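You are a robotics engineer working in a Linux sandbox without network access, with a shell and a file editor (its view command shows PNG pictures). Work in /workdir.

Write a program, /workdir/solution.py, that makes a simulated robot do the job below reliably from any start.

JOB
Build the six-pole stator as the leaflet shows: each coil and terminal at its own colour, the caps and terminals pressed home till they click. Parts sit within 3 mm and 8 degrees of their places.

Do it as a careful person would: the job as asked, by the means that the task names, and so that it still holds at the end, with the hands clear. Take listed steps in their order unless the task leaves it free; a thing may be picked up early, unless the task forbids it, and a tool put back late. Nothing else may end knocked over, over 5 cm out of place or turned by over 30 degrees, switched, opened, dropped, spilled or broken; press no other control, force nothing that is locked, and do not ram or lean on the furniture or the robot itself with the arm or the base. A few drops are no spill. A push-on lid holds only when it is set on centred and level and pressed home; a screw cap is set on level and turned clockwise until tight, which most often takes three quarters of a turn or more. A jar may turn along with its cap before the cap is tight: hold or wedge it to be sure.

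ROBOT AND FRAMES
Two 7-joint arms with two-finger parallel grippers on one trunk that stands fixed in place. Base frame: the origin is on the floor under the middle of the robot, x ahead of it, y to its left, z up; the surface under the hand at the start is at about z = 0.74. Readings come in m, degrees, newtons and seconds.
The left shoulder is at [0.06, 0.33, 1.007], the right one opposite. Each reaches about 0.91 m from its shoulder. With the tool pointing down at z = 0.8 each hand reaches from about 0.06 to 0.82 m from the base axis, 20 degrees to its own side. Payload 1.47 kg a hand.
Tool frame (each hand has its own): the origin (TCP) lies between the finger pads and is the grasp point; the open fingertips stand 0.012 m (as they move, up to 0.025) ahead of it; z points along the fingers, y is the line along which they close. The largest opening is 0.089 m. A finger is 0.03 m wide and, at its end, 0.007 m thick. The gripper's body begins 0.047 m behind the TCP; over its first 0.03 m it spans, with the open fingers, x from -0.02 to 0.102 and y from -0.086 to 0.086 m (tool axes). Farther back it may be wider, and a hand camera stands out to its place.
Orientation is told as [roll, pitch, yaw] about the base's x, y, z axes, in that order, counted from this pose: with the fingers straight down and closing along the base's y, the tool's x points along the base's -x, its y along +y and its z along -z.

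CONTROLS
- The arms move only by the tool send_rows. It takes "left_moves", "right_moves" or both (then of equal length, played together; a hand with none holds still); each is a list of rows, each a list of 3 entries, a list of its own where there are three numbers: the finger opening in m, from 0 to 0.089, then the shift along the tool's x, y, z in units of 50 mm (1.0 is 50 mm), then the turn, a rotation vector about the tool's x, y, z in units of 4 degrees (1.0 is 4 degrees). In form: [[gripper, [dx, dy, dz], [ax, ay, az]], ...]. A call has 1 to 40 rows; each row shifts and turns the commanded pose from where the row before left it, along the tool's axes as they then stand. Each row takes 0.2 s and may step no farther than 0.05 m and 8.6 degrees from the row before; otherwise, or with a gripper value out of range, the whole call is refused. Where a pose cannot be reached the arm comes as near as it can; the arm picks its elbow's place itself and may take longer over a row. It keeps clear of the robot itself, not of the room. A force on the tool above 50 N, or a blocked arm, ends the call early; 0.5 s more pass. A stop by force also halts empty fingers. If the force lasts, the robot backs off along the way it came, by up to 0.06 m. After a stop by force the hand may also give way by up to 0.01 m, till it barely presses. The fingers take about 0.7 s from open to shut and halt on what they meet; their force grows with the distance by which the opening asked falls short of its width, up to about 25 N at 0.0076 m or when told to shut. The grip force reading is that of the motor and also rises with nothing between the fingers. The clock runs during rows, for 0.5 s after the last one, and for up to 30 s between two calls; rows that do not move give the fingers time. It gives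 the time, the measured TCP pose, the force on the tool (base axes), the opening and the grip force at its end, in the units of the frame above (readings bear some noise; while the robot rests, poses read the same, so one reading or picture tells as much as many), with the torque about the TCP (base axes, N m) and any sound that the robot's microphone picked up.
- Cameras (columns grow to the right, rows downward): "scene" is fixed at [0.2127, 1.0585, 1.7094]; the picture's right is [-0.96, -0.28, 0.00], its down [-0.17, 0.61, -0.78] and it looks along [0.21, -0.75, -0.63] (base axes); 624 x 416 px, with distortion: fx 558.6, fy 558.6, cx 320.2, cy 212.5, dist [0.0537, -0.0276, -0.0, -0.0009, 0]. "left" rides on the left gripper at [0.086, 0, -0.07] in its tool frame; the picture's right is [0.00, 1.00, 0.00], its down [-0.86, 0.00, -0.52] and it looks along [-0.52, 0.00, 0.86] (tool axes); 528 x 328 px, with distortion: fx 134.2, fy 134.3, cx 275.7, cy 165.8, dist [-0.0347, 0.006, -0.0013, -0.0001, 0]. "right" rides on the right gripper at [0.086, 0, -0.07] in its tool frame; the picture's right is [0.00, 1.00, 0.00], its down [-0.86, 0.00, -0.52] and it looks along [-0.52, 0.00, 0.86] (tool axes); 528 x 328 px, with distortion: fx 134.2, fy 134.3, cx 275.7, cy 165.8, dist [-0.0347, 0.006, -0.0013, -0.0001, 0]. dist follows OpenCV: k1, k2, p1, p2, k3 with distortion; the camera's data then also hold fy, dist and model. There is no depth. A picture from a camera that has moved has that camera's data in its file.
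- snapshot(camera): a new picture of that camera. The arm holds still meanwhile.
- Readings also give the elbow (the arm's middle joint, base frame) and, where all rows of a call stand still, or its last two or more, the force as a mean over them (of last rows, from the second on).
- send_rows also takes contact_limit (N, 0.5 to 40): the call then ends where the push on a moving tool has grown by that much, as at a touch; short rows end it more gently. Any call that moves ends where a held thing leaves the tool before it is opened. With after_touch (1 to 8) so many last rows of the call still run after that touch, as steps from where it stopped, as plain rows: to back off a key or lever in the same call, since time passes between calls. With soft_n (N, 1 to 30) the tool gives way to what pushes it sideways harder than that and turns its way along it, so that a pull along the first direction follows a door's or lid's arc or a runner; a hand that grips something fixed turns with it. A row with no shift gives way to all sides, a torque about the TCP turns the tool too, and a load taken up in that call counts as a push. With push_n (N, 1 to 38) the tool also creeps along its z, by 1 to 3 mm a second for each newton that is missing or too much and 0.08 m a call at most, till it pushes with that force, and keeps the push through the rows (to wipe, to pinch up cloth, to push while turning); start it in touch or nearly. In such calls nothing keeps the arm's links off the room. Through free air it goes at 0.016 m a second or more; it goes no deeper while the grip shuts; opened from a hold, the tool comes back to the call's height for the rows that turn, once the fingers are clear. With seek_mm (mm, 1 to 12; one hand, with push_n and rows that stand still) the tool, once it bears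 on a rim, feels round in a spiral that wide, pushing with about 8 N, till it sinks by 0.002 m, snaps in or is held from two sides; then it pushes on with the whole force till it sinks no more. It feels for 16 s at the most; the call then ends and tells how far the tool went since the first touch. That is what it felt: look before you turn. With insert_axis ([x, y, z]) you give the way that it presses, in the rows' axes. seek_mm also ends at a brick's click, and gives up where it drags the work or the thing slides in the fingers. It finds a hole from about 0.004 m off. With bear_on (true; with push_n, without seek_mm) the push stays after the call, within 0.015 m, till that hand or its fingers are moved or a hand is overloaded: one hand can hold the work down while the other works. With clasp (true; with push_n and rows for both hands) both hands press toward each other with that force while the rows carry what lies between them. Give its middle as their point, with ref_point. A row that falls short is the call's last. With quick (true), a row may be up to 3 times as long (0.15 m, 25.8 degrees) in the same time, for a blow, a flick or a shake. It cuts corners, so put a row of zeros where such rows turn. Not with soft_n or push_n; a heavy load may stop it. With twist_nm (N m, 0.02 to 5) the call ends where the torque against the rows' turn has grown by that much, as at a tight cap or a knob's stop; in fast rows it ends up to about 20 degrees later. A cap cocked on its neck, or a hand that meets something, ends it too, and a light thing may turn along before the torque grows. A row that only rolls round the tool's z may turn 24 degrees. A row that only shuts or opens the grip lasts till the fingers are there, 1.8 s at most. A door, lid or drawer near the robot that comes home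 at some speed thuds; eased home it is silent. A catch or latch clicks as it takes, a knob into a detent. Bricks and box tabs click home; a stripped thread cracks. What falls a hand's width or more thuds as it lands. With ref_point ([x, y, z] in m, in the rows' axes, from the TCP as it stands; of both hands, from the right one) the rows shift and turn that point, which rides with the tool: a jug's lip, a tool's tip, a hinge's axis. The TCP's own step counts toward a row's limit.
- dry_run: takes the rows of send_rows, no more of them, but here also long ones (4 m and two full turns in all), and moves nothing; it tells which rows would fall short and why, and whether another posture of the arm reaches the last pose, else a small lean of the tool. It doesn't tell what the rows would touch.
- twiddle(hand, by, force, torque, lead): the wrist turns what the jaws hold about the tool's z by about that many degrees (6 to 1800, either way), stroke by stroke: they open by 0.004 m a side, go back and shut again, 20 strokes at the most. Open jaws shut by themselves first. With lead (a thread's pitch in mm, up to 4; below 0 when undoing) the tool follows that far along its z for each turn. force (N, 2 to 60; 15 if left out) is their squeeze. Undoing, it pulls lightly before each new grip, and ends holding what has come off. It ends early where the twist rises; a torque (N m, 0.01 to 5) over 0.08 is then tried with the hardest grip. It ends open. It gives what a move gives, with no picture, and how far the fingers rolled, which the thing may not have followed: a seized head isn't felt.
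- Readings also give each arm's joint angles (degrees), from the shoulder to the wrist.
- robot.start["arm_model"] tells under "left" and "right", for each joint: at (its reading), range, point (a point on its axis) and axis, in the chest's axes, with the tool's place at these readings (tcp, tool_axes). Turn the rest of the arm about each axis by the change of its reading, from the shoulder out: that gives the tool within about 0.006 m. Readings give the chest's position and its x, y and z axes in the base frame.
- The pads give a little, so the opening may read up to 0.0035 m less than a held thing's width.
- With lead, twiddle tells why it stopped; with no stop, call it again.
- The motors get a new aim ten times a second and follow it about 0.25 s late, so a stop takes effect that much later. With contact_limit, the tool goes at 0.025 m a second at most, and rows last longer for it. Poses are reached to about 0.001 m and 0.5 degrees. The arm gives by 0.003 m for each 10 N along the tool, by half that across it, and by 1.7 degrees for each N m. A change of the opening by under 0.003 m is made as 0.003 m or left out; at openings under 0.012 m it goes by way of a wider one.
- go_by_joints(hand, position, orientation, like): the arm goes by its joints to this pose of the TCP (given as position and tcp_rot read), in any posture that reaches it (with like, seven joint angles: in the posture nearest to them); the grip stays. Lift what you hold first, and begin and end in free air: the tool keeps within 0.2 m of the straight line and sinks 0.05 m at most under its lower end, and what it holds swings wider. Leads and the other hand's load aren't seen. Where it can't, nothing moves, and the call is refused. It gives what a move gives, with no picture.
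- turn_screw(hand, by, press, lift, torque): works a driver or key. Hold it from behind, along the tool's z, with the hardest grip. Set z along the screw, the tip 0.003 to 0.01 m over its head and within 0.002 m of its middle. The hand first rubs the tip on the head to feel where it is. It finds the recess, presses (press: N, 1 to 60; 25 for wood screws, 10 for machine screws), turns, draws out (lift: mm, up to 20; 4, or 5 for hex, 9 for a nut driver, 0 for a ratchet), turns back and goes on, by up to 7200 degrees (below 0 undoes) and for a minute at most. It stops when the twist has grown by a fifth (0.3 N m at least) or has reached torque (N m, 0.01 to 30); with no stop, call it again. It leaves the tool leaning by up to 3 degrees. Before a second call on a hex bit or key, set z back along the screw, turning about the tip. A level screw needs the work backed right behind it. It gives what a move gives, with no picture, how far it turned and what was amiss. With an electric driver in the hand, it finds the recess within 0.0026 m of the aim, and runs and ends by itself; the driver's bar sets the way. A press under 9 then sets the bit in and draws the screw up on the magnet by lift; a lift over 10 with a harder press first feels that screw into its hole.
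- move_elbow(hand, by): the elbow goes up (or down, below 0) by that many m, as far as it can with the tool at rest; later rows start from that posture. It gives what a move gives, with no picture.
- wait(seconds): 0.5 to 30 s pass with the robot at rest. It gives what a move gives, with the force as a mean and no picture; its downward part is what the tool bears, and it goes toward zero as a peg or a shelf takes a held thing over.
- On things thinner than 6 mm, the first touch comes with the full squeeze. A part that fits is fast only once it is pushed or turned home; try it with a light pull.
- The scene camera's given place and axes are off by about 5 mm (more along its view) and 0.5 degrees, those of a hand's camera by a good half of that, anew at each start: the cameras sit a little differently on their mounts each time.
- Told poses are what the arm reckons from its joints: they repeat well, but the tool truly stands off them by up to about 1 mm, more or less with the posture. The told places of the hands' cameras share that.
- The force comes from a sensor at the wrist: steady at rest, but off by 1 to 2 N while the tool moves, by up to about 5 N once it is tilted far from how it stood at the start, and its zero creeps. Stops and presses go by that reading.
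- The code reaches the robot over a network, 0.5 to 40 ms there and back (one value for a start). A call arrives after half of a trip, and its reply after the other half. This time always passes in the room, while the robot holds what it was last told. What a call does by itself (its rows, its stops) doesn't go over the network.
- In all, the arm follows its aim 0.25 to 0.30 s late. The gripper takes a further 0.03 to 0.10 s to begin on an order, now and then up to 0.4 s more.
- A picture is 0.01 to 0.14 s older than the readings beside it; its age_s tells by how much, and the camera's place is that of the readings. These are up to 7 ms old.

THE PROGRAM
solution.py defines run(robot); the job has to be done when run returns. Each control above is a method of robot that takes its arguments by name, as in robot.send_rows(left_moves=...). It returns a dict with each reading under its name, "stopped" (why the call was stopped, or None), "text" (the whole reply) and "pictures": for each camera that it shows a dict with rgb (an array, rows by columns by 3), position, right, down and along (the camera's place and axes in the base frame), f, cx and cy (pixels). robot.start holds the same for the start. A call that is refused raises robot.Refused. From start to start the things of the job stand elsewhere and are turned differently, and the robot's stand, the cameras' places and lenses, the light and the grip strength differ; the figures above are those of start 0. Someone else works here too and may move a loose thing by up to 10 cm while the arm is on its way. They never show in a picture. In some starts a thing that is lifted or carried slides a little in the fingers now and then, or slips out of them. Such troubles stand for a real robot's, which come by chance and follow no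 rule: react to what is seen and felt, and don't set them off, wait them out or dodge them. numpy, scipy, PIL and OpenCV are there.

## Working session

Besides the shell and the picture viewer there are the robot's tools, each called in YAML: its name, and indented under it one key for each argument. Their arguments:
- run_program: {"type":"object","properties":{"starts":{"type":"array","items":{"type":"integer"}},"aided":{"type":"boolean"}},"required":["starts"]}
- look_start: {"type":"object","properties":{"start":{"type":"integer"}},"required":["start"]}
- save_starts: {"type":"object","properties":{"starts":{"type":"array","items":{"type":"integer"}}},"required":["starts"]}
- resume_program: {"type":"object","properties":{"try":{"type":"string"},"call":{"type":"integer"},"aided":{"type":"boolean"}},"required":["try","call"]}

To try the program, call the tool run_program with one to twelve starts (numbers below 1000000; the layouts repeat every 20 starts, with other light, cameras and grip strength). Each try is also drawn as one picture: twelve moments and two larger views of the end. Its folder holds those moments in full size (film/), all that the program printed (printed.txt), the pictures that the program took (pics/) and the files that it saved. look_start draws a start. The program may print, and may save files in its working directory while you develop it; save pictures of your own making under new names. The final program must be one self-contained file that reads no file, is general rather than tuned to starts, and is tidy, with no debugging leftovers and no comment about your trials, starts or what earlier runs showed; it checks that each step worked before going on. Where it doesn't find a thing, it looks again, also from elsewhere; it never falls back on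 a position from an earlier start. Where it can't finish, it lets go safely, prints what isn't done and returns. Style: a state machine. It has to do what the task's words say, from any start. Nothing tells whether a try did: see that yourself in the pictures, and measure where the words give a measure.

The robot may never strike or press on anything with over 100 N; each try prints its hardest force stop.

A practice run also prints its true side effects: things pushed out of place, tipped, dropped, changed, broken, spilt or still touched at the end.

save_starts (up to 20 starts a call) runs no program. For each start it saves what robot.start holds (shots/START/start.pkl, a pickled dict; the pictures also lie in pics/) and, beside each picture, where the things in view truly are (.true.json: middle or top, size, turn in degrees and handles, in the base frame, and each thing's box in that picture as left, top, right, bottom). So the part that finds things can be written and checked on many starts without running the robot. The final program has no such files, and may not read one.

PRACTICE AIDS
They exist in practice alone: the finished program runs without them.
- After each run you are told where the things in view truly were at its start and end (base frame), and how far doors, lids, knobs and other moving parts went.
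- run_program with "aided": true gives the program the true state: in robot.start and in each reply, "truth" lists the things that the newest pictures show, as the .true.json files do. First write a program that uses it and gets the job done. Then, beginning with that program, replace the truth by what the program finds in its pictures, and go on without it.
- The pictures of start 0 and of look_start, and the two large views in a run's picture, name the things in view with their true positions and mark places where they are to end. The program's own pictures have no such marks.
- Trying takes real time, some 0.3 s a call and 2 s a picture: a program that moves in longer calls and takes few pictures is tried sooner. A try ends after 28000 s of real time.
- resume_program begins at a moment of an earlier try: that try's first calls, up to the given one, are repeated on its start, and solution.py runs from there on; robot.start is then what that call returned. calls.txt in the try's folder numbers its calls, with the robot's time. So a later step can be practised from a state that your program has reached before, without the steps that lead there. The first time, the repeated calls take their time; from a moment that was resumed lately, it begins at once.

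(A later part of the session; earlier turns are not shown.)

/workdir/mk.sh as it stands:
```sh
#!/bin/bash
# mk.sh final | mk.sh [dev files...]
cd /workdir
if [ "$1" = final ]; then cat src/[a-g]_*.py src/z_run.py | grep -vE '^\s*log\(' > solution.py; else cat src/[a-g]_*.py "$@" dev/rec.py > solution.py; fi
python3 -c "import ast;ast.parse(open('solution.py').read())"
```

```bash
cd /workdir; cat src/g_build.py src/z_run.py
```

```text
# ------------------------------------------------------------------ the job

ON_TABLE = freedom([5, 5, 0.001], [0.001, 0.001, 20])
ASKEW = freedom([5, 5, 2.5], [4, 4, 20])
IN_FINGERS = freedom([2, 1.5, 3], [2, 3, 3])
AS_SEEN_NOW = freedom([1.5, 1.5, 0.3], [0.01, 0.01, 0.3])
ALL_THINGS = [(kind, '') for kind in FIXTURES] + [(step.kind, step.colour) for steps in ORDER for step in steps]

# Where a hand looks from, beside the housing on its own side: ahead, outward, height, and its turn.
LOOKOUTS = ((0.1, 0.15, 0.97, 0), (0.12, 0.4, 0.97, 30), (-0.1, 0.42, 0.97, 50), (-0.02, 0.28, 0.95, 180),
            (0.0, 0.02, 0.9, 180), (0.0, 0.02, 0.9, 90), (-0.02, 0.0, 0.9, 0), (0.0, 0.0, 0.9, -90))

# Offsets in mm along and across the pads from where the pictures put a seat, in the order in which they are tried.
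PECKS = sorted(itertools.product(np.arange(-3.7, 3, 1.1), np.arange(-1.6, 1.7, 0.8)),
               key=lambda offset: np.hypot(offset[0] + 0.35, 1.7 * offset[1]))[:19]
PRESS_FORCES = (12, 22, 30, 38)
MOST_TRIES = 20


def looking_down(x, y, z, yaw):
    return tool_pose([x, y, z], [0, 0, yaw])


class Builder:
    """The state machine. Each state is a method that returns the next one."""

    def __init__(self, robot):
        self.robot, self.sounds = robot, Counter()
        self.arms = [Arm(robot, side, self.sounds) for side in ('left', 'right')]
        self.cameras = {arm: Camera(robot.start['pictures'][arm.side], arm.pose) for arm in self.arms}
        self.arm = None
        self.mat, self.things, self.lost = np.array(BENCH), [], []
        self.seated, self.unclicked, self.loosened = {}, set(), []
        self.move, self.origin, self.held = None, None, None
        self.tries, self.setbacks = Counter(), []

    def run(self):
        state = self.survey
        while state:
            try:
                state = state()
            except self.robot.Refused:
                state = self.recover if self.may_try('recover') else self.report

    # -------------------------------------------------------------- helpers

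    @property
    def planner(self):
        return Planner(self.arms, self.things, self.mat, self.arm, self.setbacks)

    def one(self, kind):
        return next((thing for thing in self.things if thing.kind == kind), None)

    def others(self, *things):
        return [thing for thing in self.things if thing not in things]

    def loose_parts(self):
        return [thing for thing in self.others(*(move.part for move in self.seated.values())) if thing.kind not in FIXTURES]

    def missing(self):
        return list((Counter(ALL_THINGS) - Counter((thing.kind, thing.colour) for thing in self.things)).elements())

    def open_steps(self):
        """What is left of the leaflet's present step."""
        return next(filter(None, ([step for step in steps if step not in self.seated] for steps in ORDER)), [])

    def may_try(self, what):
        """Counts one more try at the present step. Tells whether there have been few enough."""
        self.tries[what] += 1
        return self.tries[what] <= MOST_TRIES

    def forget(self, thing):
        self.things = self.others(thing)
        self.lost.append(thing)

    def holding(self):
        return self.arm.width > 3 * MM

    def holding_well(self):
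        """Whether the fingers stand as far apart as planned. That matters less on the way to the mat."""
        slack = 0 if self.move.step else 5 * MM
        return self.holding() and -5 * MM - slack < self.arm.width - self.move.grasp.width < 3 * MM + slack

    def look(self):
        picture = self.robot.snapshot(camera=self.arm.side)['pictures'][self.arm.side]
        return View(self.cameras[self.arm], picture, self.arm.width)

    def travel(self, goal, load=None):
        """Takes the working hand over all things to the pose. Tells whether it got there."""
        arm = self.arm
        *way, goal = self.planner.route(arm, goal, load)
        if not arm.move(*way):
            return False
        if arm.short() or arm.wound_up():
            above, arm.aim = self.planner.within_reach(arm, at_height(way[-1], max(way[-1][2, 3], TABLE + 0.2))), arm.pose
            if not arm.move(at_height(arm.aim, max(arm.aim[2, 3], above[2, 3]))):
                return False
            arm.jump(above)
            if not arm.move(*self.planner.route(arm, goal, load)[:-1]) or arm.short():
                arm.aim = arm.pose
                return False
        if apart(arm.aim, goal)[0] > MM and not arm.feel(goal, 8, 0.005):
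            return False
        arm.trim()
        return not arm.stopped

    def park(self):
        outward = self.arm.chain.outward
        self.travel(looking_down(0.32, 0.56 * outward, 1.04, 45 * outward))
        self.arm = None

    def use(self, arm):
        if self.arm not in (None, arm):
            self.park()
        self.arm = arm

    def look_from(self, x, y, z, yaw):
        self.arm.opening = OPEN
        self.travel(self.planner.within_reach(self.arm, looking_down(x, y, z, yaw)))
        return self.look()

    def add(self, views, fallen):
        """Looks for the missing things in the pictures."""
        found = find(views, self.missing(), self.things, self.mat, fallen)
        self.things += found
        for thing in found:
            best = sorted(views, key=lambda view: -view.rewards_of(thing.shape, thing.pose[None], 5)[1].sum())[:5]
            thing.views = best if fallen or self.play_of(thing) is ASKEW else []
            share = refine(best, thing, self.others(thing), self.play_of(thing))
            log('    added', fmt(thing), round(share, 2))
            if fallen and share < (0.42 if thing.kind == 'cap' else 0.2):
                self.things.remove(thing)

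    def play_of(self, thing):
        """How far a resting thing may be from its reckoned pose."""
        if is_upright(thing.pose) and is_square(thing.pose):
            return ON_TABLE
        propped = distance_to(thing, self.others(thing)) < 0
        return ON_TABLE if thing.kind in ROUND and is_square(thing.pose) and not propped else ASKEW

    def forget_moved(self, views):
        """Forgets the loose parts that the pictures no longer show in their places. Tells whether there were any."""
        gone = []
        for thing in self.loose_parts():
            near = [view for view in views if np.linalg.norm(view.pose[:3, 3] - thing.centre) < 0.33]
            for view in near:
                view.hide_behind(self.others(thing))
            merit, area = quality(near, thing) if near else (0, 0)
            if merit < 0 and area > 30:
                gone.append(thing)
                log('   gone', fmt(thing), merit, area)
        for thing in gone:
            self.forget(thing)
        return bool(gone)

    def seat_seen(self, view, part, step):
        """The pose of the part's seat as this picture shows it."""
        base = self.one(SEATS[part.kind].base)
        reckoned = base.pose
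        adjust([view], [(base, base.pose, AS_SEEN_NOW)], [*self.others(part), part])
        log('  base', (base.pose - reckoned)[:3, 3] * 1e3, fmt(base))
        seat, base.pose = seat_pose(step, base), reckoned
        return unrolled(seat, part.pose) if part.kind in ROUND else seat

    # -------------------------------------------------------------- states: getting to know the bench

    def survey(self):
        """Finds the housing, measures each camera's mount on it, and then finds all the other things."""
        left, right = self.arms
        self.use(right)
        views = [View(self.cameras[arm], self.robot.start['pictures'][arm.side], arm.width) for arm in self.arms]
        for arm in (left, right):
            self.use(arm)
            outward = arm.chain.outward
            own = [self.look_from(0.38, 0.13 * outward, 0.97, 5 * outward)]
            for x, y, yaw in ((0.46, 0, 0), (0.42, 0.3, -30), (0.42, -0.05, -40), (0.4, 0.1, 180)):
                if not (self.one('housing') and self.one('leaflet')):
                    own.append(self.look_from(x, y * outward, 1.0, yaw * outward))
                    wanted = [(kind, '') for kind in ('housing', 'leaflet') if not self.one(kind)]
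                    self.things += find(views + own, wanted, self.things, find_mat(views + own))
            housing = self.one('housing')
            if housing is None:
                return self.finish
            x, y = housing.pose[:2, 3]
            own += [self.look_from(x + ahead, y + aside * outward, z, yaw * outward) for ahead, aside, z, yaw in LOOKOUTS]
            housing.pose = climb(own, housing.shape, housing.pose, ON_TABLE, every=10)
            for reaches in ((6, 5, 4, 3, 2), (3, 2, 1.5, 1.2)):
                adjust(own, [(housing, housing.pose, ON_TABLE * 2)], reaches=reaches, mounts=True)
                refine(own, housing, [], ON_TABLE)
            views += own
        views = views[2:]
        self.mat = find_mat(views)
        self.things = [housing]
        self.add(views, False)
        return self.choose

    def search(self):
        """Looks for missing things from several sides: where they were last, and then all over the mat."""
        if not self.may_try('search'):
            return self.finish
        sought = {(thing.kind, thing.colour) for thing in self.lost + self.open_steps()}
        twist, (x, y) = 23 * (self.tries['search'] - 1), self.one('housing').pose[:2, 3]
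        rounds = [[(*thing.centre[:2], 0.92, twist + yaw) for yaw in (0, 90, 180, 270)] for thing in self.lost[-2:]]
        sides = [[(x + ahead, y + aside * outward, z, twist + yaw * outward) for ahead, aside, z, yaw in LOOKOUTS[:6]] for outward in (1, -1)]
        rounds += sorted(sides, key=lambda poses: abs(poses[0][1] - (rounds or sides)[0][0][1]))
        views = []
        for poses in rounds:
            distances = {arm: np.linalg.norm(arm.chain.shoulder[:2] - poses[1][:2]) for arm in self.arms}
            if distances.get(self.arm, 1) > 0.62:
                self.use(min(distances, key=distances.get))
            views += [self.look_from(*pose) for pose in poses]
            self.forget_moved(views)
            self.add(views, True)
            if sought.isdisjoint(self.missing()):
                break
        self.lost = []
        return self.choose

    # -------------------------------------------------------------- states: fetching a part

    def choose(self):
        """Plans the next move for the leaflet's next step."""
        steps = self.open_steps()
        if self.sounds['pop'] or not (steps or self.loosened):
            return self.inspect
        if self.loosened:
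            self.move, self.sounds['click'] = self.seated[self.loosened[0]], 0
            return self.press
        self.move = self.planner.plan(self.loose_parts(), steps)
        if self.move is None:
            for part in self.loose_parts():
                if (part.kind, part.colour) == (steps[0].kind, steps[0].colour):
                    log('  NONE', fmt(part))
                    self.forget(part)
            return self.search
        if not self.may_try('move'):
            return self.finish
        self.use(self.move.arm)
        log('  plan', fmt(self.move.part), self.move.arm.side, self.move.step, 'cost', round(self.move.cost, 1), 'pick', tool_angles(self.move.part.pose @ self.move.grasp.tool), 'goal', self.move.goal[:3, 3] * 1e3, tool_angles(self.move.goal @ self.move.grasp.tool))
        return self.approach

    def approach(self):
        """Goes to the part, and checks on the way that it and its neighbours still are where they were."""
        arm, part, planned = self.arm, self.move.part, self.move.part.pose
        tool = planned @ self.move.grasp.tool
        arm.opening = self.move.opening
        if not self.travel(raised(backed(tool, 0.04), 0.055)):
            self.setbacks.append((arm, tool, 6))
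            return self.choose
        views = [self.look()]
        if self.forget_moved(views):
            return self.search
        arm.feel(backed(tool, 0.04), 6, 0.005)
        views.append(self.look())
        share = refine(views + part.views, part, self.others(part), self.play_of(part))
        part.views = part.views and (views + part.views)[:9]
        log('  seen', fmt(part), share, quality(views, part), np.array(apart(planned, part.pose)) * (1e3, 1))
        if share < 0.3 or quality(views, part)[0] < 0.2:
            self.forget(part)
            return self.search
        if part.kind in ROUND:
            part.pose = unrolled(part.pose, planned)
        return self.grasp if all(np.less(apart(planned, part.pose), (4 * MM, 7))) else self.choose

    def grasp(self):
        """Comes down on the part, shuts the fingers and measures how the part sits in them."""
        arm, part, grasp = self.arm, self.move.part, self.move.grasp
        tool = part.pose @ grasp.tool
        spare = max(0, TABLE + 5 * MM - apply(tool, hand_shape(round(grasp.width / MM)).corners)[:, 2].min())
        if arm.feel(raised(backed(tool, 0.025), spare), 6, 0.005):
            arm.trim()
            if arm.feel(raised(tool, spare), 5, 0.004):
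                arm.feel(tool, 2.5, 0.001)
                arm.grip(0)
        if arm.opening > 0 or not self.holding_well():
            return self.let_be
        view, self.origin = self.look(), part.pose
        poses = [at_height(view.tool @ shift(y=y * MM) @ inverse(grasp.tool), part.pose[2, 3]) for y in (0, -1.5, 1.5)]
        share = best_fit([view], part, poses, shift(*part.centre), freedom([1.5, 1.5, 0.2], [0.5, 0.5, 2]), self.others(part))
        self.held, self.things = inverse(view.tool) @ part.pose, self.others(part)
        log('  held', share, quality([view], part), off_nominal(self))
        if arm.feel(raised(arm.aim, 0.02), 25, 0.005):
            return self.carry
        if self.holding():
            return self.let_be
        self.setbacks.append((arm, tool, 2))
        return self.dropped

    def let_be(self):
        """The part can't be taken in this way, or isn't where it seemed to be."""
        arm, move = self.arm, self.move
        self.setbacks.append((arm, move.part.pose @ move.grasp.tool, 5))
        arm.grip(max(move.opening, arm.width + 4 * MM))
        arm.move(backed(arm.aim, 0.04), stride=0.01)
        self.held = None
        self.forget(move.part)
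        return self.search

    def carry(self):
        """Takes the part to just above its goal."""
        arm, move = self.arm, self.move
        tool = move.goal @ inverse(self.held)
        hover = raised(tool, SEATS[move.part.kind].hover * MM if move.step else 0.015)
        self.travel(hover, apply(self.held, move.part.shape.corners))
        if not self.holding():
            return self.dropped
        if all(np.less(apart(arm.pose, hover), (8 * MM, 4))):
            return self.set_down if not move.step else self.align if self.holding_well() else self.put_back
        return self.set_down if move.goal is self.origin else self.put_back

    def dropped(self):
        """The part has left the fingers."""
        self.move.part.pose, self.held = self.arm.pose @ self.held, None
        self.forget(self.move.part)
        self.arm.move(raised(self.arm.aim, 0.03), stride=0.01)
        return self.search

    def put_back(self):
        """The part can't be fitted as it is held: it goes back to where it lay, to be taken anew."""
        self.setbacks.append((self.arm, self.move.goal @ self.move.grasp.tool, 2))
        self.move = self.move._replace(goal=self.origin, step=None)
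        return self.carry

    def set_down(self):
        """Lowers the part till it stands."""
        arm = self.arm
        height = (self.move.goal @ inverse(self.held))[2, 3]
        if arm.feel(at_height(arm.aim, height + 0.01), 4, 0.004):
            arm.feel(at_height(arm.aim, height - 1.5 * MM), 3, 0.0015)
        return self.release if self.holding() else self.dropped

    def release(self):
        """Opens the fingers and draws the hand back."""
        arm, move, part = self.arm, self.move, self.move.part
        arm.grip(max(arm.width + (4.5 if move.step else 10) * MM, 0.0125))
        part.pose, part.views, self.held = arm.pose @ self.held, [], None
        if not move.step:
            part.pose = shift(*(part.centre - apply(move.goal, part.shape.centre))[:2]) @ move.goal
        self.things.append(part)
        arm.move(backed(arm.aim, 0.025), raised(backed(arm.aim, 0.04), 0.015), stride=0.01)
        return self.check if move.step else self.choose

    # -------------------------------------------------------------- states: fitting it

    def align(self):
        """Measures where the seat is. The ring, which may yield in the fingers, is measured in the same picture."""
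        part, view = self.move.part, self.look()
        part.pose = view.tool @ self.held
        if part.kind == 'ring':
            pads = view.tool @ shift(z=0.02)
            poses = [pads @ shift(0, y * MM, z * MM) @ turn('z', yaw) @ inverse(pads) @ grip
                     for grip in (part.pose, view.tool @ inverse(self.move.grasp.tool))
                     for y, z, yaw in itertools.product((0, -2.7, 2.7), (-1, 3), (0, -3, 3))]
            best_fit([view], part, poses, pads, IN_FINGERS, self.things)
            share = fit_ring([view], part, pads, IN_FINGERS, self.things)
            self.held = inverse(view.tool) @ part.pose
            log('  tight', share, off_nominal(self))
            if share < 0.5:
                return self.put_back
        self.move = self.move._replace(goal=self.seat_seen(view, part, self.move.step))
        return self.insert

    def insert(self):
        """Lowers the part into its seat by feel, trying beside the seat if it is held up."""
        arm, kind, goal = self.arm, self.move.part.kind, self.move.goal
        seat, tool = SEATS[kind], goal @ inverse(self.held)
        across = unit(tool[:3, 1] * (1, 1, 0))
        ways, outward = np.c_[np.cross(UP, across), across] * MM, goal[:3, 0] * MM
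        force, stride = (4 if kind == 'ring' else 7), (0.003 if kind in ('coil', 'wedge') else 0.0015)
        self.sounds['click'] = 0
        for offset in PECKS:
            wide, snug = (shift(*ways @ offset + outward * by) @ tool for by in (seat.wide, seat.snug))
            if arm.move(at_height(arm.aim, tool[2, 3] + seat.hover * MM), raised(wide, seat.hover * MM), stride=0.005):
                arm.trim()
                if arm.feel(raised(wide, seat.mouth * MM), 4, 0.003) and (seat.wide == seat.snug or arm.move(raised(snug, seat.mouth * MM))):
                    arm.feel(raised(snug, seat.lowest * MM), force, stride)
            log('  peck', tuple(np.round(offset, 1).tolist()), (arm.pose - snug)[:3, 3] * 1e3)
            if not self.holding():
                return self.dropped
            if arm.pose[2, 3] - tool[2, 3] < seat.inside * MM or self.sounds['click']:
                return self.release
        return self.put_back

    def check(self):
        """Looks whether the part stands in its seat, and how deep."""
        part, step = self.move.part, self.move.step
        self.arm.grip(0.06)
        view = self.look()
        seat = self.seat_seen(view, part, step)
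        share = best_fit([view], part, [seat, at_height(seat, part.pose[2, 3])], seat, freedom([0.5, 0.5, 3], [1, 1, 2]),
                         self.others(part), (4, 3, 2, 1.5, 1.2))
        proud = part.pose[2, 3] - seat[2, 3]
        log('  check', share, quality([view], part), (inverse(seat) @ part.pose)[:3, 3] * 1e3, np.degrees(rotvec(inverse(seat) @ part.pose)))
        if quality([view], part)[0] < 0:
            self.forget(part)
            return self.search
        if part.kind == 'ring':
            return self.note_seated if proud < 2.5 * MM else self.choose
        self.move, part.pose = self.move._replace(goal=seat), raised(seat, max(0, proud))
        return self.press if part.kind in ROUND or proud > 3.5 * MM else self.note_seated

    def press(self):
        """Presses the part home with the shut fingertips; one that has a catch, harder and harder till it clicks."""
        move, part = self.move, self.move.part
        arm, tool = self.planner.pressing(apply(move.goal, (0, 0, part.shape.corners[:, 2].max())))
        self.use(arm)
        arm.opening = 0
        if self.travel(raised(tool, part.pose[2, 3] - move.goal[2, 3] + 0.012)):
            arm.feel(raised(tool, -0.003), 3, 0.0015)
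            for force in PRESS_FORCES if part.kind in ROUND else PRESS_FORCES[:1]:
                arm.send(arm.still(10), push_n=force, soft_n=2)
                arm.aim = arm.pose
                log('  press', force, (arm.pose - tool)[:3, 3] * 1e3, self.sounds['click'])
                if self.sounds['click']:
                    break
            if part.kind in ROUND and not self.sounds['click'] and self.tries['press']:
                arm.move(raised(arm.aim, -0.05), stride=0.002, rest=0, soft_n=2, contact_limit=40)
                arm.aim = arm.pose
                log('  press', 45, (arm.pose - tool)[:3, 3] * 1e3, self.sounds['click'])
        home = self.sounds['click'] or move.step in self.loosened if part.kind in ROUND else arm.pose[2, 3] - tool[2, 3] < 2 * MM
        arm.move(raised(arm.aim, 0.04), stride=0.005)
        arm.trim()
        self.tries['press'] += 1
        if not home and self.tries['press'] < 3:
            self.setbacks.append((arm, tool, 2))
            return self.check
        if not home:
            self.unclicked.add(move.step)
        return self.note_seated

    def note_seated(self):
        move = self.move
        if move.part.kind != 'ring':
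            move.part.pose = move.goal
        self.seated[move.step], self.tries, self.setbacks = move, Counter(), []
        self.loosened = [step for step in self.loosened if step != move.step]
        return self.choose

    # -------------------------------------------------------------- states: the end

    def inspect(self):
        """Looks the stator over from two sides. After a catch was heard to pop, all are pressed again."""
        x, y = self.one('housing').pose[:2, 3]
        views = [self.look_from(x, y, 0.92, yaw) for yaw in (-130, 130)]
        for step, move in list(self.seated.items()):
            if step.kind in ROUND:
                for view in views:
                    view.hide_behind(self.others(move.part))
                log('  inspect', step, quality(views, move.part))
                if quality(views, move.part)[0] < 0:
                    self.forget(self.seated.pop(step).part)
        if self.sounds.pop('pop', 0):
            self.loosened = [step for step in self.seated if step.kind in ROUND]
        return self.search if self.lost else self.choose if self.open_steps() or self.loosened else self.finish

    def recover(self):
        """A call was refused. What the hand holds goes back to where it lay."""
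        for arm in self.arms:
            arm.aim = arm.pose
        return self.put_back if self.held is not None else self.choose if self.one('housing') else self.survey

    def finish(self):
        if self.arm:
            self.park()
        return self.report

    def report(self):
        left = [step for steps in ORDER for step in steps if step not in self.seated or step in self.unclicked]
        print('Not done: ' + ', '.join(f'{step.colour} {step.kind} at {step.angle} degrees'.strip() for step in left) if left else 'Done.')


def run(robot):
    Builder(robot).run()
```

```bash
cd /workdir; cat /tmp/t39.py; echo ------; cat /tmp/t35.py; echo -----; cat /tmp/t32.py; echo ----; cat dev/rec.py; echo ----; cat dev/p_drop.py; ls dev
```

```text
exec(open('/tmp/t35.py').read().split("if __name__")[0])
for run,i in (('019_start125',140),('019_start120',16),('019_start128',60),('019_start130',90)):
    b=prep(run,i); m=b.planner.plan(b.loose_parts(),b.open_steps()); arm=m.arm; tool=m.part.pose@m.grasp.tool
    t0=time.time(); p0=b.planner.route(arm,raised(backed(tool,.04),.055)); print('empty',len(p0),[round(p[2,3]*1e3) for p in p0[::3]],round(time.time()-t0,2))
    arm.aim=raised(tool,.02); arm.joints=arm.chain.solve(arm.aim); arm.opening=0; arm.width=m.grasp.width; held=inverse(m.grasp.tool); b.things=b.others(m.part)
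    load=apply(held,m.part.shape.corners); path=b.planner.route(arm,raised(m.goal@m.grasp.tool,SEATS[m.part.kind].hover*MM if m.step else .015),load)
    print(m.part,len(path),[round(apply(p,load)[:,2].min()*1e3-740) for p in path]); print('  ',[tuple((apply(p,load).mean(0)[:2]*1e3).round().astype(int).tolist()) for p in path[::4]])
b=prep('019_start128',81); print(chain(b,b.open_steps()))
b=prep('019_start127',99); print(chain(b,b.open_steps()))
b=prep('019_start127',114); print([fmt(t) for t in b.loose_parts()]); print(chain(b,b.open_steps()))
------
exec(open('/tmp/t32.py').read().split("if __name__")[0])
def chain(b,steps,verbose=True,most=6):
    out=[]; t0=time.time()
    for k in range(most):
        m=b.planner.plan(b.loose_parts(),steps)
        if m is None: out.append('NONE'); break
        a=tool_angles(m.part.pose@m.grasp.tool); g=m.goal@m.grasp.tool
        out.append(f"{m.part.kind[:2]}{m.arm.side[0].upper()} w{m.grasp.width*1e3:.0f} z{apply(m.grasp.tool,(0,0,.02))[2]*1e3:.0f} {lean_of(m.part.pose@m.grasp.tool):.0f}>{lean_of(g):.0f} {'SEAT' if m.step else 'up' if is_upright(m.goal) else 'ly'} c{m.cost:.1f}")
        if m.step: break
        m.part.pose=m.goal; b.arm=m.arm
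    return ' | '.join(out)+f'  ({time.time()-t0:.0f}s)'
def prep(run,i):
    b,S,cams=builder(run,i); h=b.one('housing')
    for steps in ORDER:
        for s in steps:
            if s.kind=='terminal' and np.linalg.norm((b.one('ring').centre-h.centre)[:2])>0.03: continue
            for t in b.things:
                if t.kind==s.kind and apart(t.pose,seat_pose(s,b.one(SEATS[s.kind].base)))[0]<0.006: b.seated[s]=Move(None,t,None,None,None,s,0)
    return b
if __name__=='__main__':
    b=prep('016_start64',55); print(chain(b,[s for s in ORDER[2] if s not in b.seated]))
    b=prep('016_start79',44); b.things=[t for t in b.things if not(t.colour=='green' and is_upright(t.pose) and t.kind=='coil')]; print(chain(b,ORDER[1]))
    rng=np.random.default_rng(1)
    for kind,colour,n in (('coil','yellow',0),('wedge','',3)):
      for trial in range(14):
        run=['016_start64','016_start67','016_start68','016_start70','016_start71','016_start79'][trial%6]
        w=pickle.load(open(f'/workdir/runs/{run}/world.pkl','rb')); st=pickle.load(open(f'/workdir/runs/{run}/start.pkl','rb'))
        b=Builder(type('R',(),dict(start=st))); b.things=[Thing(*t) for t in w['things']]; b.mat=w['mat']; b.arm=b.arms[0]; h=b.one('housing')
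        for steps in ORDER[:n]:
            for s in steps:
                p=[t for t in b.loose_parts() if (t.kind,t.colour)==(s.kind,s.colour)][0]; p.pose=seat_pose(s,h); b.seated[s]=Move(None,p,None,None,None,s,0)
        p=[t for t in b.things if (t.kind,t.colour)==(kind,colour)][0]; c=p.centre
        for q in b.others(p):
            if (q.kind,q.colour)==(kind,colour): q.colour='other'
        pts=points_of(b.others(p))
        while True:
            k=rng.integers(len(LOOKS[kind].fallen)); pos=c[:2]+(h.centre-c)[:2]*rng.uniform(0,.7)+rng.normal(size=2)*.03
            p.pose=shift(*pos)@turn('z',rng.uniform(0,360))@resting(p.shape,LOOKS[kind].fallen[k])
            if p.shape.gap(apply(inverse(p.pose),pts)).min()>0 and np.linalg.norm((p.centre-h.centre)[:2])>0.09: break
        print(kind,k,'gap',round(p.shape.gap(apply(inverse(p.pose),pts)).min()*1e3),chain(b,ORDER[n]),flush=True)
-----
exec(open('/workdir/dev/lib.py').read())
def builder(run,i):
    S,cams=load(run); st=pickle.load(open(f'/workdir/runs/{run}/start.pkl','rb')); w=pickle.load(open(f'/workdir/runs/{run}/world.pkl','rb'))
    b=Builder(type('R',(),dict(start=st))); b.mat=w['mat']; b.things=[Thing(*t) for t in S[i]['things']]; b.arm=b.arms[S[i]['cam']=='right']
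    return b,S,cams
if __name__=='__main__':
    b,S,cams=builder('016_start64',55); P=b.planner
    p=[t for t in b.things if t.kind=='coil' and not is_upright(t.pose)][0]; print(fmt(p),p.pose.round(2))
    pts=points_of(b.others(p))
    for g in grasps_for(p):
        t=p.pose@g.tool
        if lean_of(t)<66: print(tool_angles(t).round(),round(lean_of(g.tool)),round(g.width*1e3),round(g.cost,1),'own',round(clearance(g.tool,g.width+2*MM,p.shape.points)*1e3,1),P.taking(p,g,pts),[round(P.strain(a,t),1) for a in b.arms])
    print(np.array(P.free_spots(p)).T)
    v,T,_=shot(S,cams,58)
    cv2.imwrite('/tmp/a.png',np.hstack([bright(overlay(shot(S,cams,i)[0],[p]*(i%2),5,(p.centre,40),False)) for i in (58,59,60,61)])[...,::-1])
----

# ---- dev recorder
import pickle, time as _time, traceback
np.set_printoptions(precision=1,suppress=True,linewidth=190)
SHOTS=[]; STATE=['start']
def fmt(t):
    p=t.pose; tilt=np.degrees(np.arccos(np.clip(p[2,2],-1,1)))
    return f'{str(t):16s} {p[0,3]*1e3:7.1f} {p[1,3]*1e3:7.1f} {p[2,3]*1e3-740:5.1f} yaw {heading(p[:3,0]) if tilt<45 else heading(-p[:3,2]):6.1f} tilt {tilt:5.1f}'
LOG=open('log.txt','w')
def log(*a): print(*a,file=LOG,flush=True)
def off_nominal(b):
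    d=b.held@b.move.grasp.tool; return (apply(d,(0,0,0.02))-(0,0,0.02))*1e3,np.degrees(rotvec(d))
class Spy:
    def __init__(s,robot): s.r=robot; s.start=robot.start; s.Refused=robot.Refused; s.last=robot.start; s.n=0
    def snapshot(s,camera):
        r=s.r.snapshot(camera=camera); s.n+=1; b=s.b
        SHOTS.append(dict(tag=STATE[0],cam=camera,pic=r['pictures'][camera],truth=r.get('truth'),last={k:v for k,v in s.last.items() if k not in('pictures','truth')},
            error=b.cameras[b.arm].error.copy(),held=b.held,part=b.move and (b.move.part.kind,b.move.part.colour,b.move.part.pose,b.move.grasp.tool,b.move.goal,b.move.step and tuple(b.move.step)),things=[(t.kind,t.colour,t.pose.copy()) for t in b.things]))
        log(f'   [{s.n}] shot {len(SHOTS)-1}'); return r
    def __getattr__(s,name):
        f=getattr(s.r,name)
        def g(**k):
            s.n+=1
            try: r=f(**k)
            except s.Refused as e: log('REFUSED',name,e); raise
            if name=='dry_run': return r
            s.last=r; h=k.get('hand') or ('left' if 'left_moves' in k else 'right')
            ex=[l for l in r['text'].split('\n') if not l.startswith(('left_','right_','chest','time','stopped','left joints','right joints'))]
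            log(f"   [{s.n}] {name[:4]} {h[0]} t{r['time']:.0f} n{len(k.get(h+'_moves',[]))}",np.array(r[h+'_position'])*1e3,r[h+'_tcp_rot'],'F',r[h+'_contact_force'],'w',round(r[h+'_width']*1e3,1),(r['stopped'] or '')[:60],*ex)
            return r
        return g
def run(robot):
    pickle.dump({k:v for k,v in robot.start.items()},open('start.pkl','wb'))
    spy=Spy(robot); b=spy.b=Builder(spy); state=b.survey
    if 'prepare' in globals(): state=prepare(b) or state
    try:
        while state:
            STATE[0]=state.__name__; log('STATE',STATE[0],getattr(b,'move',None) and (str(b.move.part),b.move.step and b.move.step.angle)); t=_time.process_time(); state=state()
            if _time.process_time()-t>3: log('   cpu',round(_time.process_time()-t,1))
            if STATE[0] in('survey','search'):
                for t in b.things: log('  ',fmt(t))
                log('missing',b.missing(),b.mat.ravel()*1e3,[(c.error[:3]*1e3,np.degrees(c.error[3:])*10) for c in b.cameras.values()])
                if STATE[0]=='survey': pickle.dump(dict(things=[(t.kind,t.colour,t.pose) for t in b.things],mat=b.mat,errors={a.side:c.error for a,c in b.cameras.items()}),open('world.pkl','wb'))
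    except Exception: log(traceback.format_exc()); print(traceback.format_exc()[-600:])
    pickle.dump(SHOTS,open('shots.pkl','wb'))
----

# ---- dev: forced drops
DROP_P=dict(coil=0.5,wedge=0.4,ring=0.8,cap=0.4,terminal=0.4); DROP_RANGE=(0.15,1.0)
def prepare(b):
    rng=np.random.default_rng(int(abs(b.arms[0].pose[0,3])*1e5)+int(abs(b.cameras[b.arms[0]].focal[0])*100)); done=set(); plain=b.carry; search=b.search
    def carry():
        m=b.move; arm=b.arm
        if m.step and m.step not in done and not b.tries['search']:
            done.add(m.step)
            if rng.random()<DROP_P[m.part.kind]:
                hover=raised(m.goal@inverse(b.held),SEATS[m.part.kind].hover*MM)
                path=b.planner.route(arm,hover,apply(b.held,m.part.shape.corners))[:-1]
                rows=[r for g in path for r in arm.rows_to(g,0.035,7.5)]
                k=min(len(rows)-1,3+int((len(rows)-3)*rng.uniform(*DROP_RANGE)))
                rows=[list(r) for r in rows[:k+2]]
                for r in rows[k:]: r[0]=min(0.089,arm.width+0.025)
                rows+=[[rows[-1][0],[0,0,0],[0,0,0]]]*3
                for f in range(0,len(rows),40): arm.send(rows[f:f+40])
                arm.aim=arm.pose; arm.grip(0); log('FORCED DROP',m.part,(arm.pose@b.held)[:3,3]*1e3-b.one('housing').pose[:3,3]*1e3)
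                return b.dropped
        return plain()
    def search2():
        return b.finish if b.tries['search']>=5 else search()
    search2.__name__='search'; b.carry=carry; b.search=search2
ba.py
ba4.pkl
base.py
colstat.py
e1.py
e2.py
e3.py
e4.py
e5.py
e6.py
e7.py
e8.py
e9.py
ed.py
exp.py
fit.py
geo.py
kin.py
lg.py
lib.py
mock.py
mont.py
p_drop.py
p_ring.py
pk.py
plantest.py
reach.py
rec.py
sh.py
sm.py
srch.py
surv.py
```

```bash
cd /workdir; ./mk.sh; cat dev/lib.py | head -30; sed -i '1s/.*/exec(open("\/tmp\/t35.py").read().split("\\nif __name__")[0])/' /tmp/t39.py; head -1 /tmp/t39.py; time python3 /tmp/t39.py
```

```text
import sys,pickle,json,time,glob,os
sys.path.insert(0,'/workdir/dev')
from mont import mont
for f in sorted(glob.glob('/workdir/src/[a-y]_*.py')): exec(compile(open(f).read(),f,'exec'))
np.set_printoptions(precision=2,suppress=True,linewidth=190)
def load(run):
    S=pickle.load(open(f'/workdir/runs/{run}/shots.pkl','rb')); cams={}
    p=f'/workdir/runs/{run}/start.pkl'
    if os.path.exists(p):
        st=pickle.load(open(p,'rb'))
        for h in ('left','right'): cams[h]=Camera(st['pictures'][h],tool_pose(st[h+'_position'],st[h+'_tcp_rot']))
    for s in S:
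        h=s['cam']; l=s['last']
        if h not in cams: cams[h]=Camera(s['pic'],tool_pose(l[h+'_position'],l[h+'_tcp_rot']))
    return S,cams
def view(S,cams,i):
    s=S[i]; return View(cams[s['cam']],s['pic'],s['last'][s['cam']+'_width'])
def truths(S):
    out=[]
    for s in S:
        for t in s['truth'] or []:
            n=t['name']; c=np.array(t['centre'])
            if any(np.linalg.norm(c-o[1])<0.004 for o in out): continue
            out.append((t,c))
    T=[]
    for t,c in out:
        n=t['name']; col=n.split('-')[0].split()[0]; P=shift(c[0],c[1],t['foot_top_z'][0])@turn('z',t['yaw'])
        if 'coil' in n: T.append(Thing('coil',col,P@shift(-0.0015)))
        elif 'wedge' in n: T.append(Thing('wedge','',P@shift(0.0011)))
        elif 'ring' in n: T.append(Thing('ring','',P@turn('z',90)))
exec(open("/tmp/t35.py").read().split("\nif __name__")[0])
empty 47 [1035, 1022, 1009, 996, 983, 971, 958, 945, 932, 919, 906, 893, 881, 875, 864, 852] 0.03
red terminal 49 [22, 22, 22, 21, 31, 33, 33, 34, 34, 35, 35, 35, 36, 40, 44, 44, 43, 46, 49, 52, 55, 57, 59, 61, 60, 60, 60, 60, 60, 59, 68, 83, 99, 113, 113, 114, 115, 115, 115, 115, 115, 115, 115, 115, 113, 105, 105, 105, 97]
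   [(294, -107), (305, -106), (315, -104), (327, -102), (339, -98), (353, -92), (367, -85), (382, -75), (395, -64), (407, -50), (416, -35), (422, -19), (424, -8)]Traceback (most recent call last):
  File "/tmp/t39.py", line 3, in <module>
    b=prep(run,i); m=b.planner.plan(b.loose_parts(),b.open_steps()); arm=m.arm; tool=m.part.pose@m.grasp.tool
  File "<string>", line 13, in prep
  File "<string>", line 3, in builder
TypeError: 'numpy.ndarray' object is not callable

real	0m1.040s
user	0m0.977s
sys	0m0.257s
```

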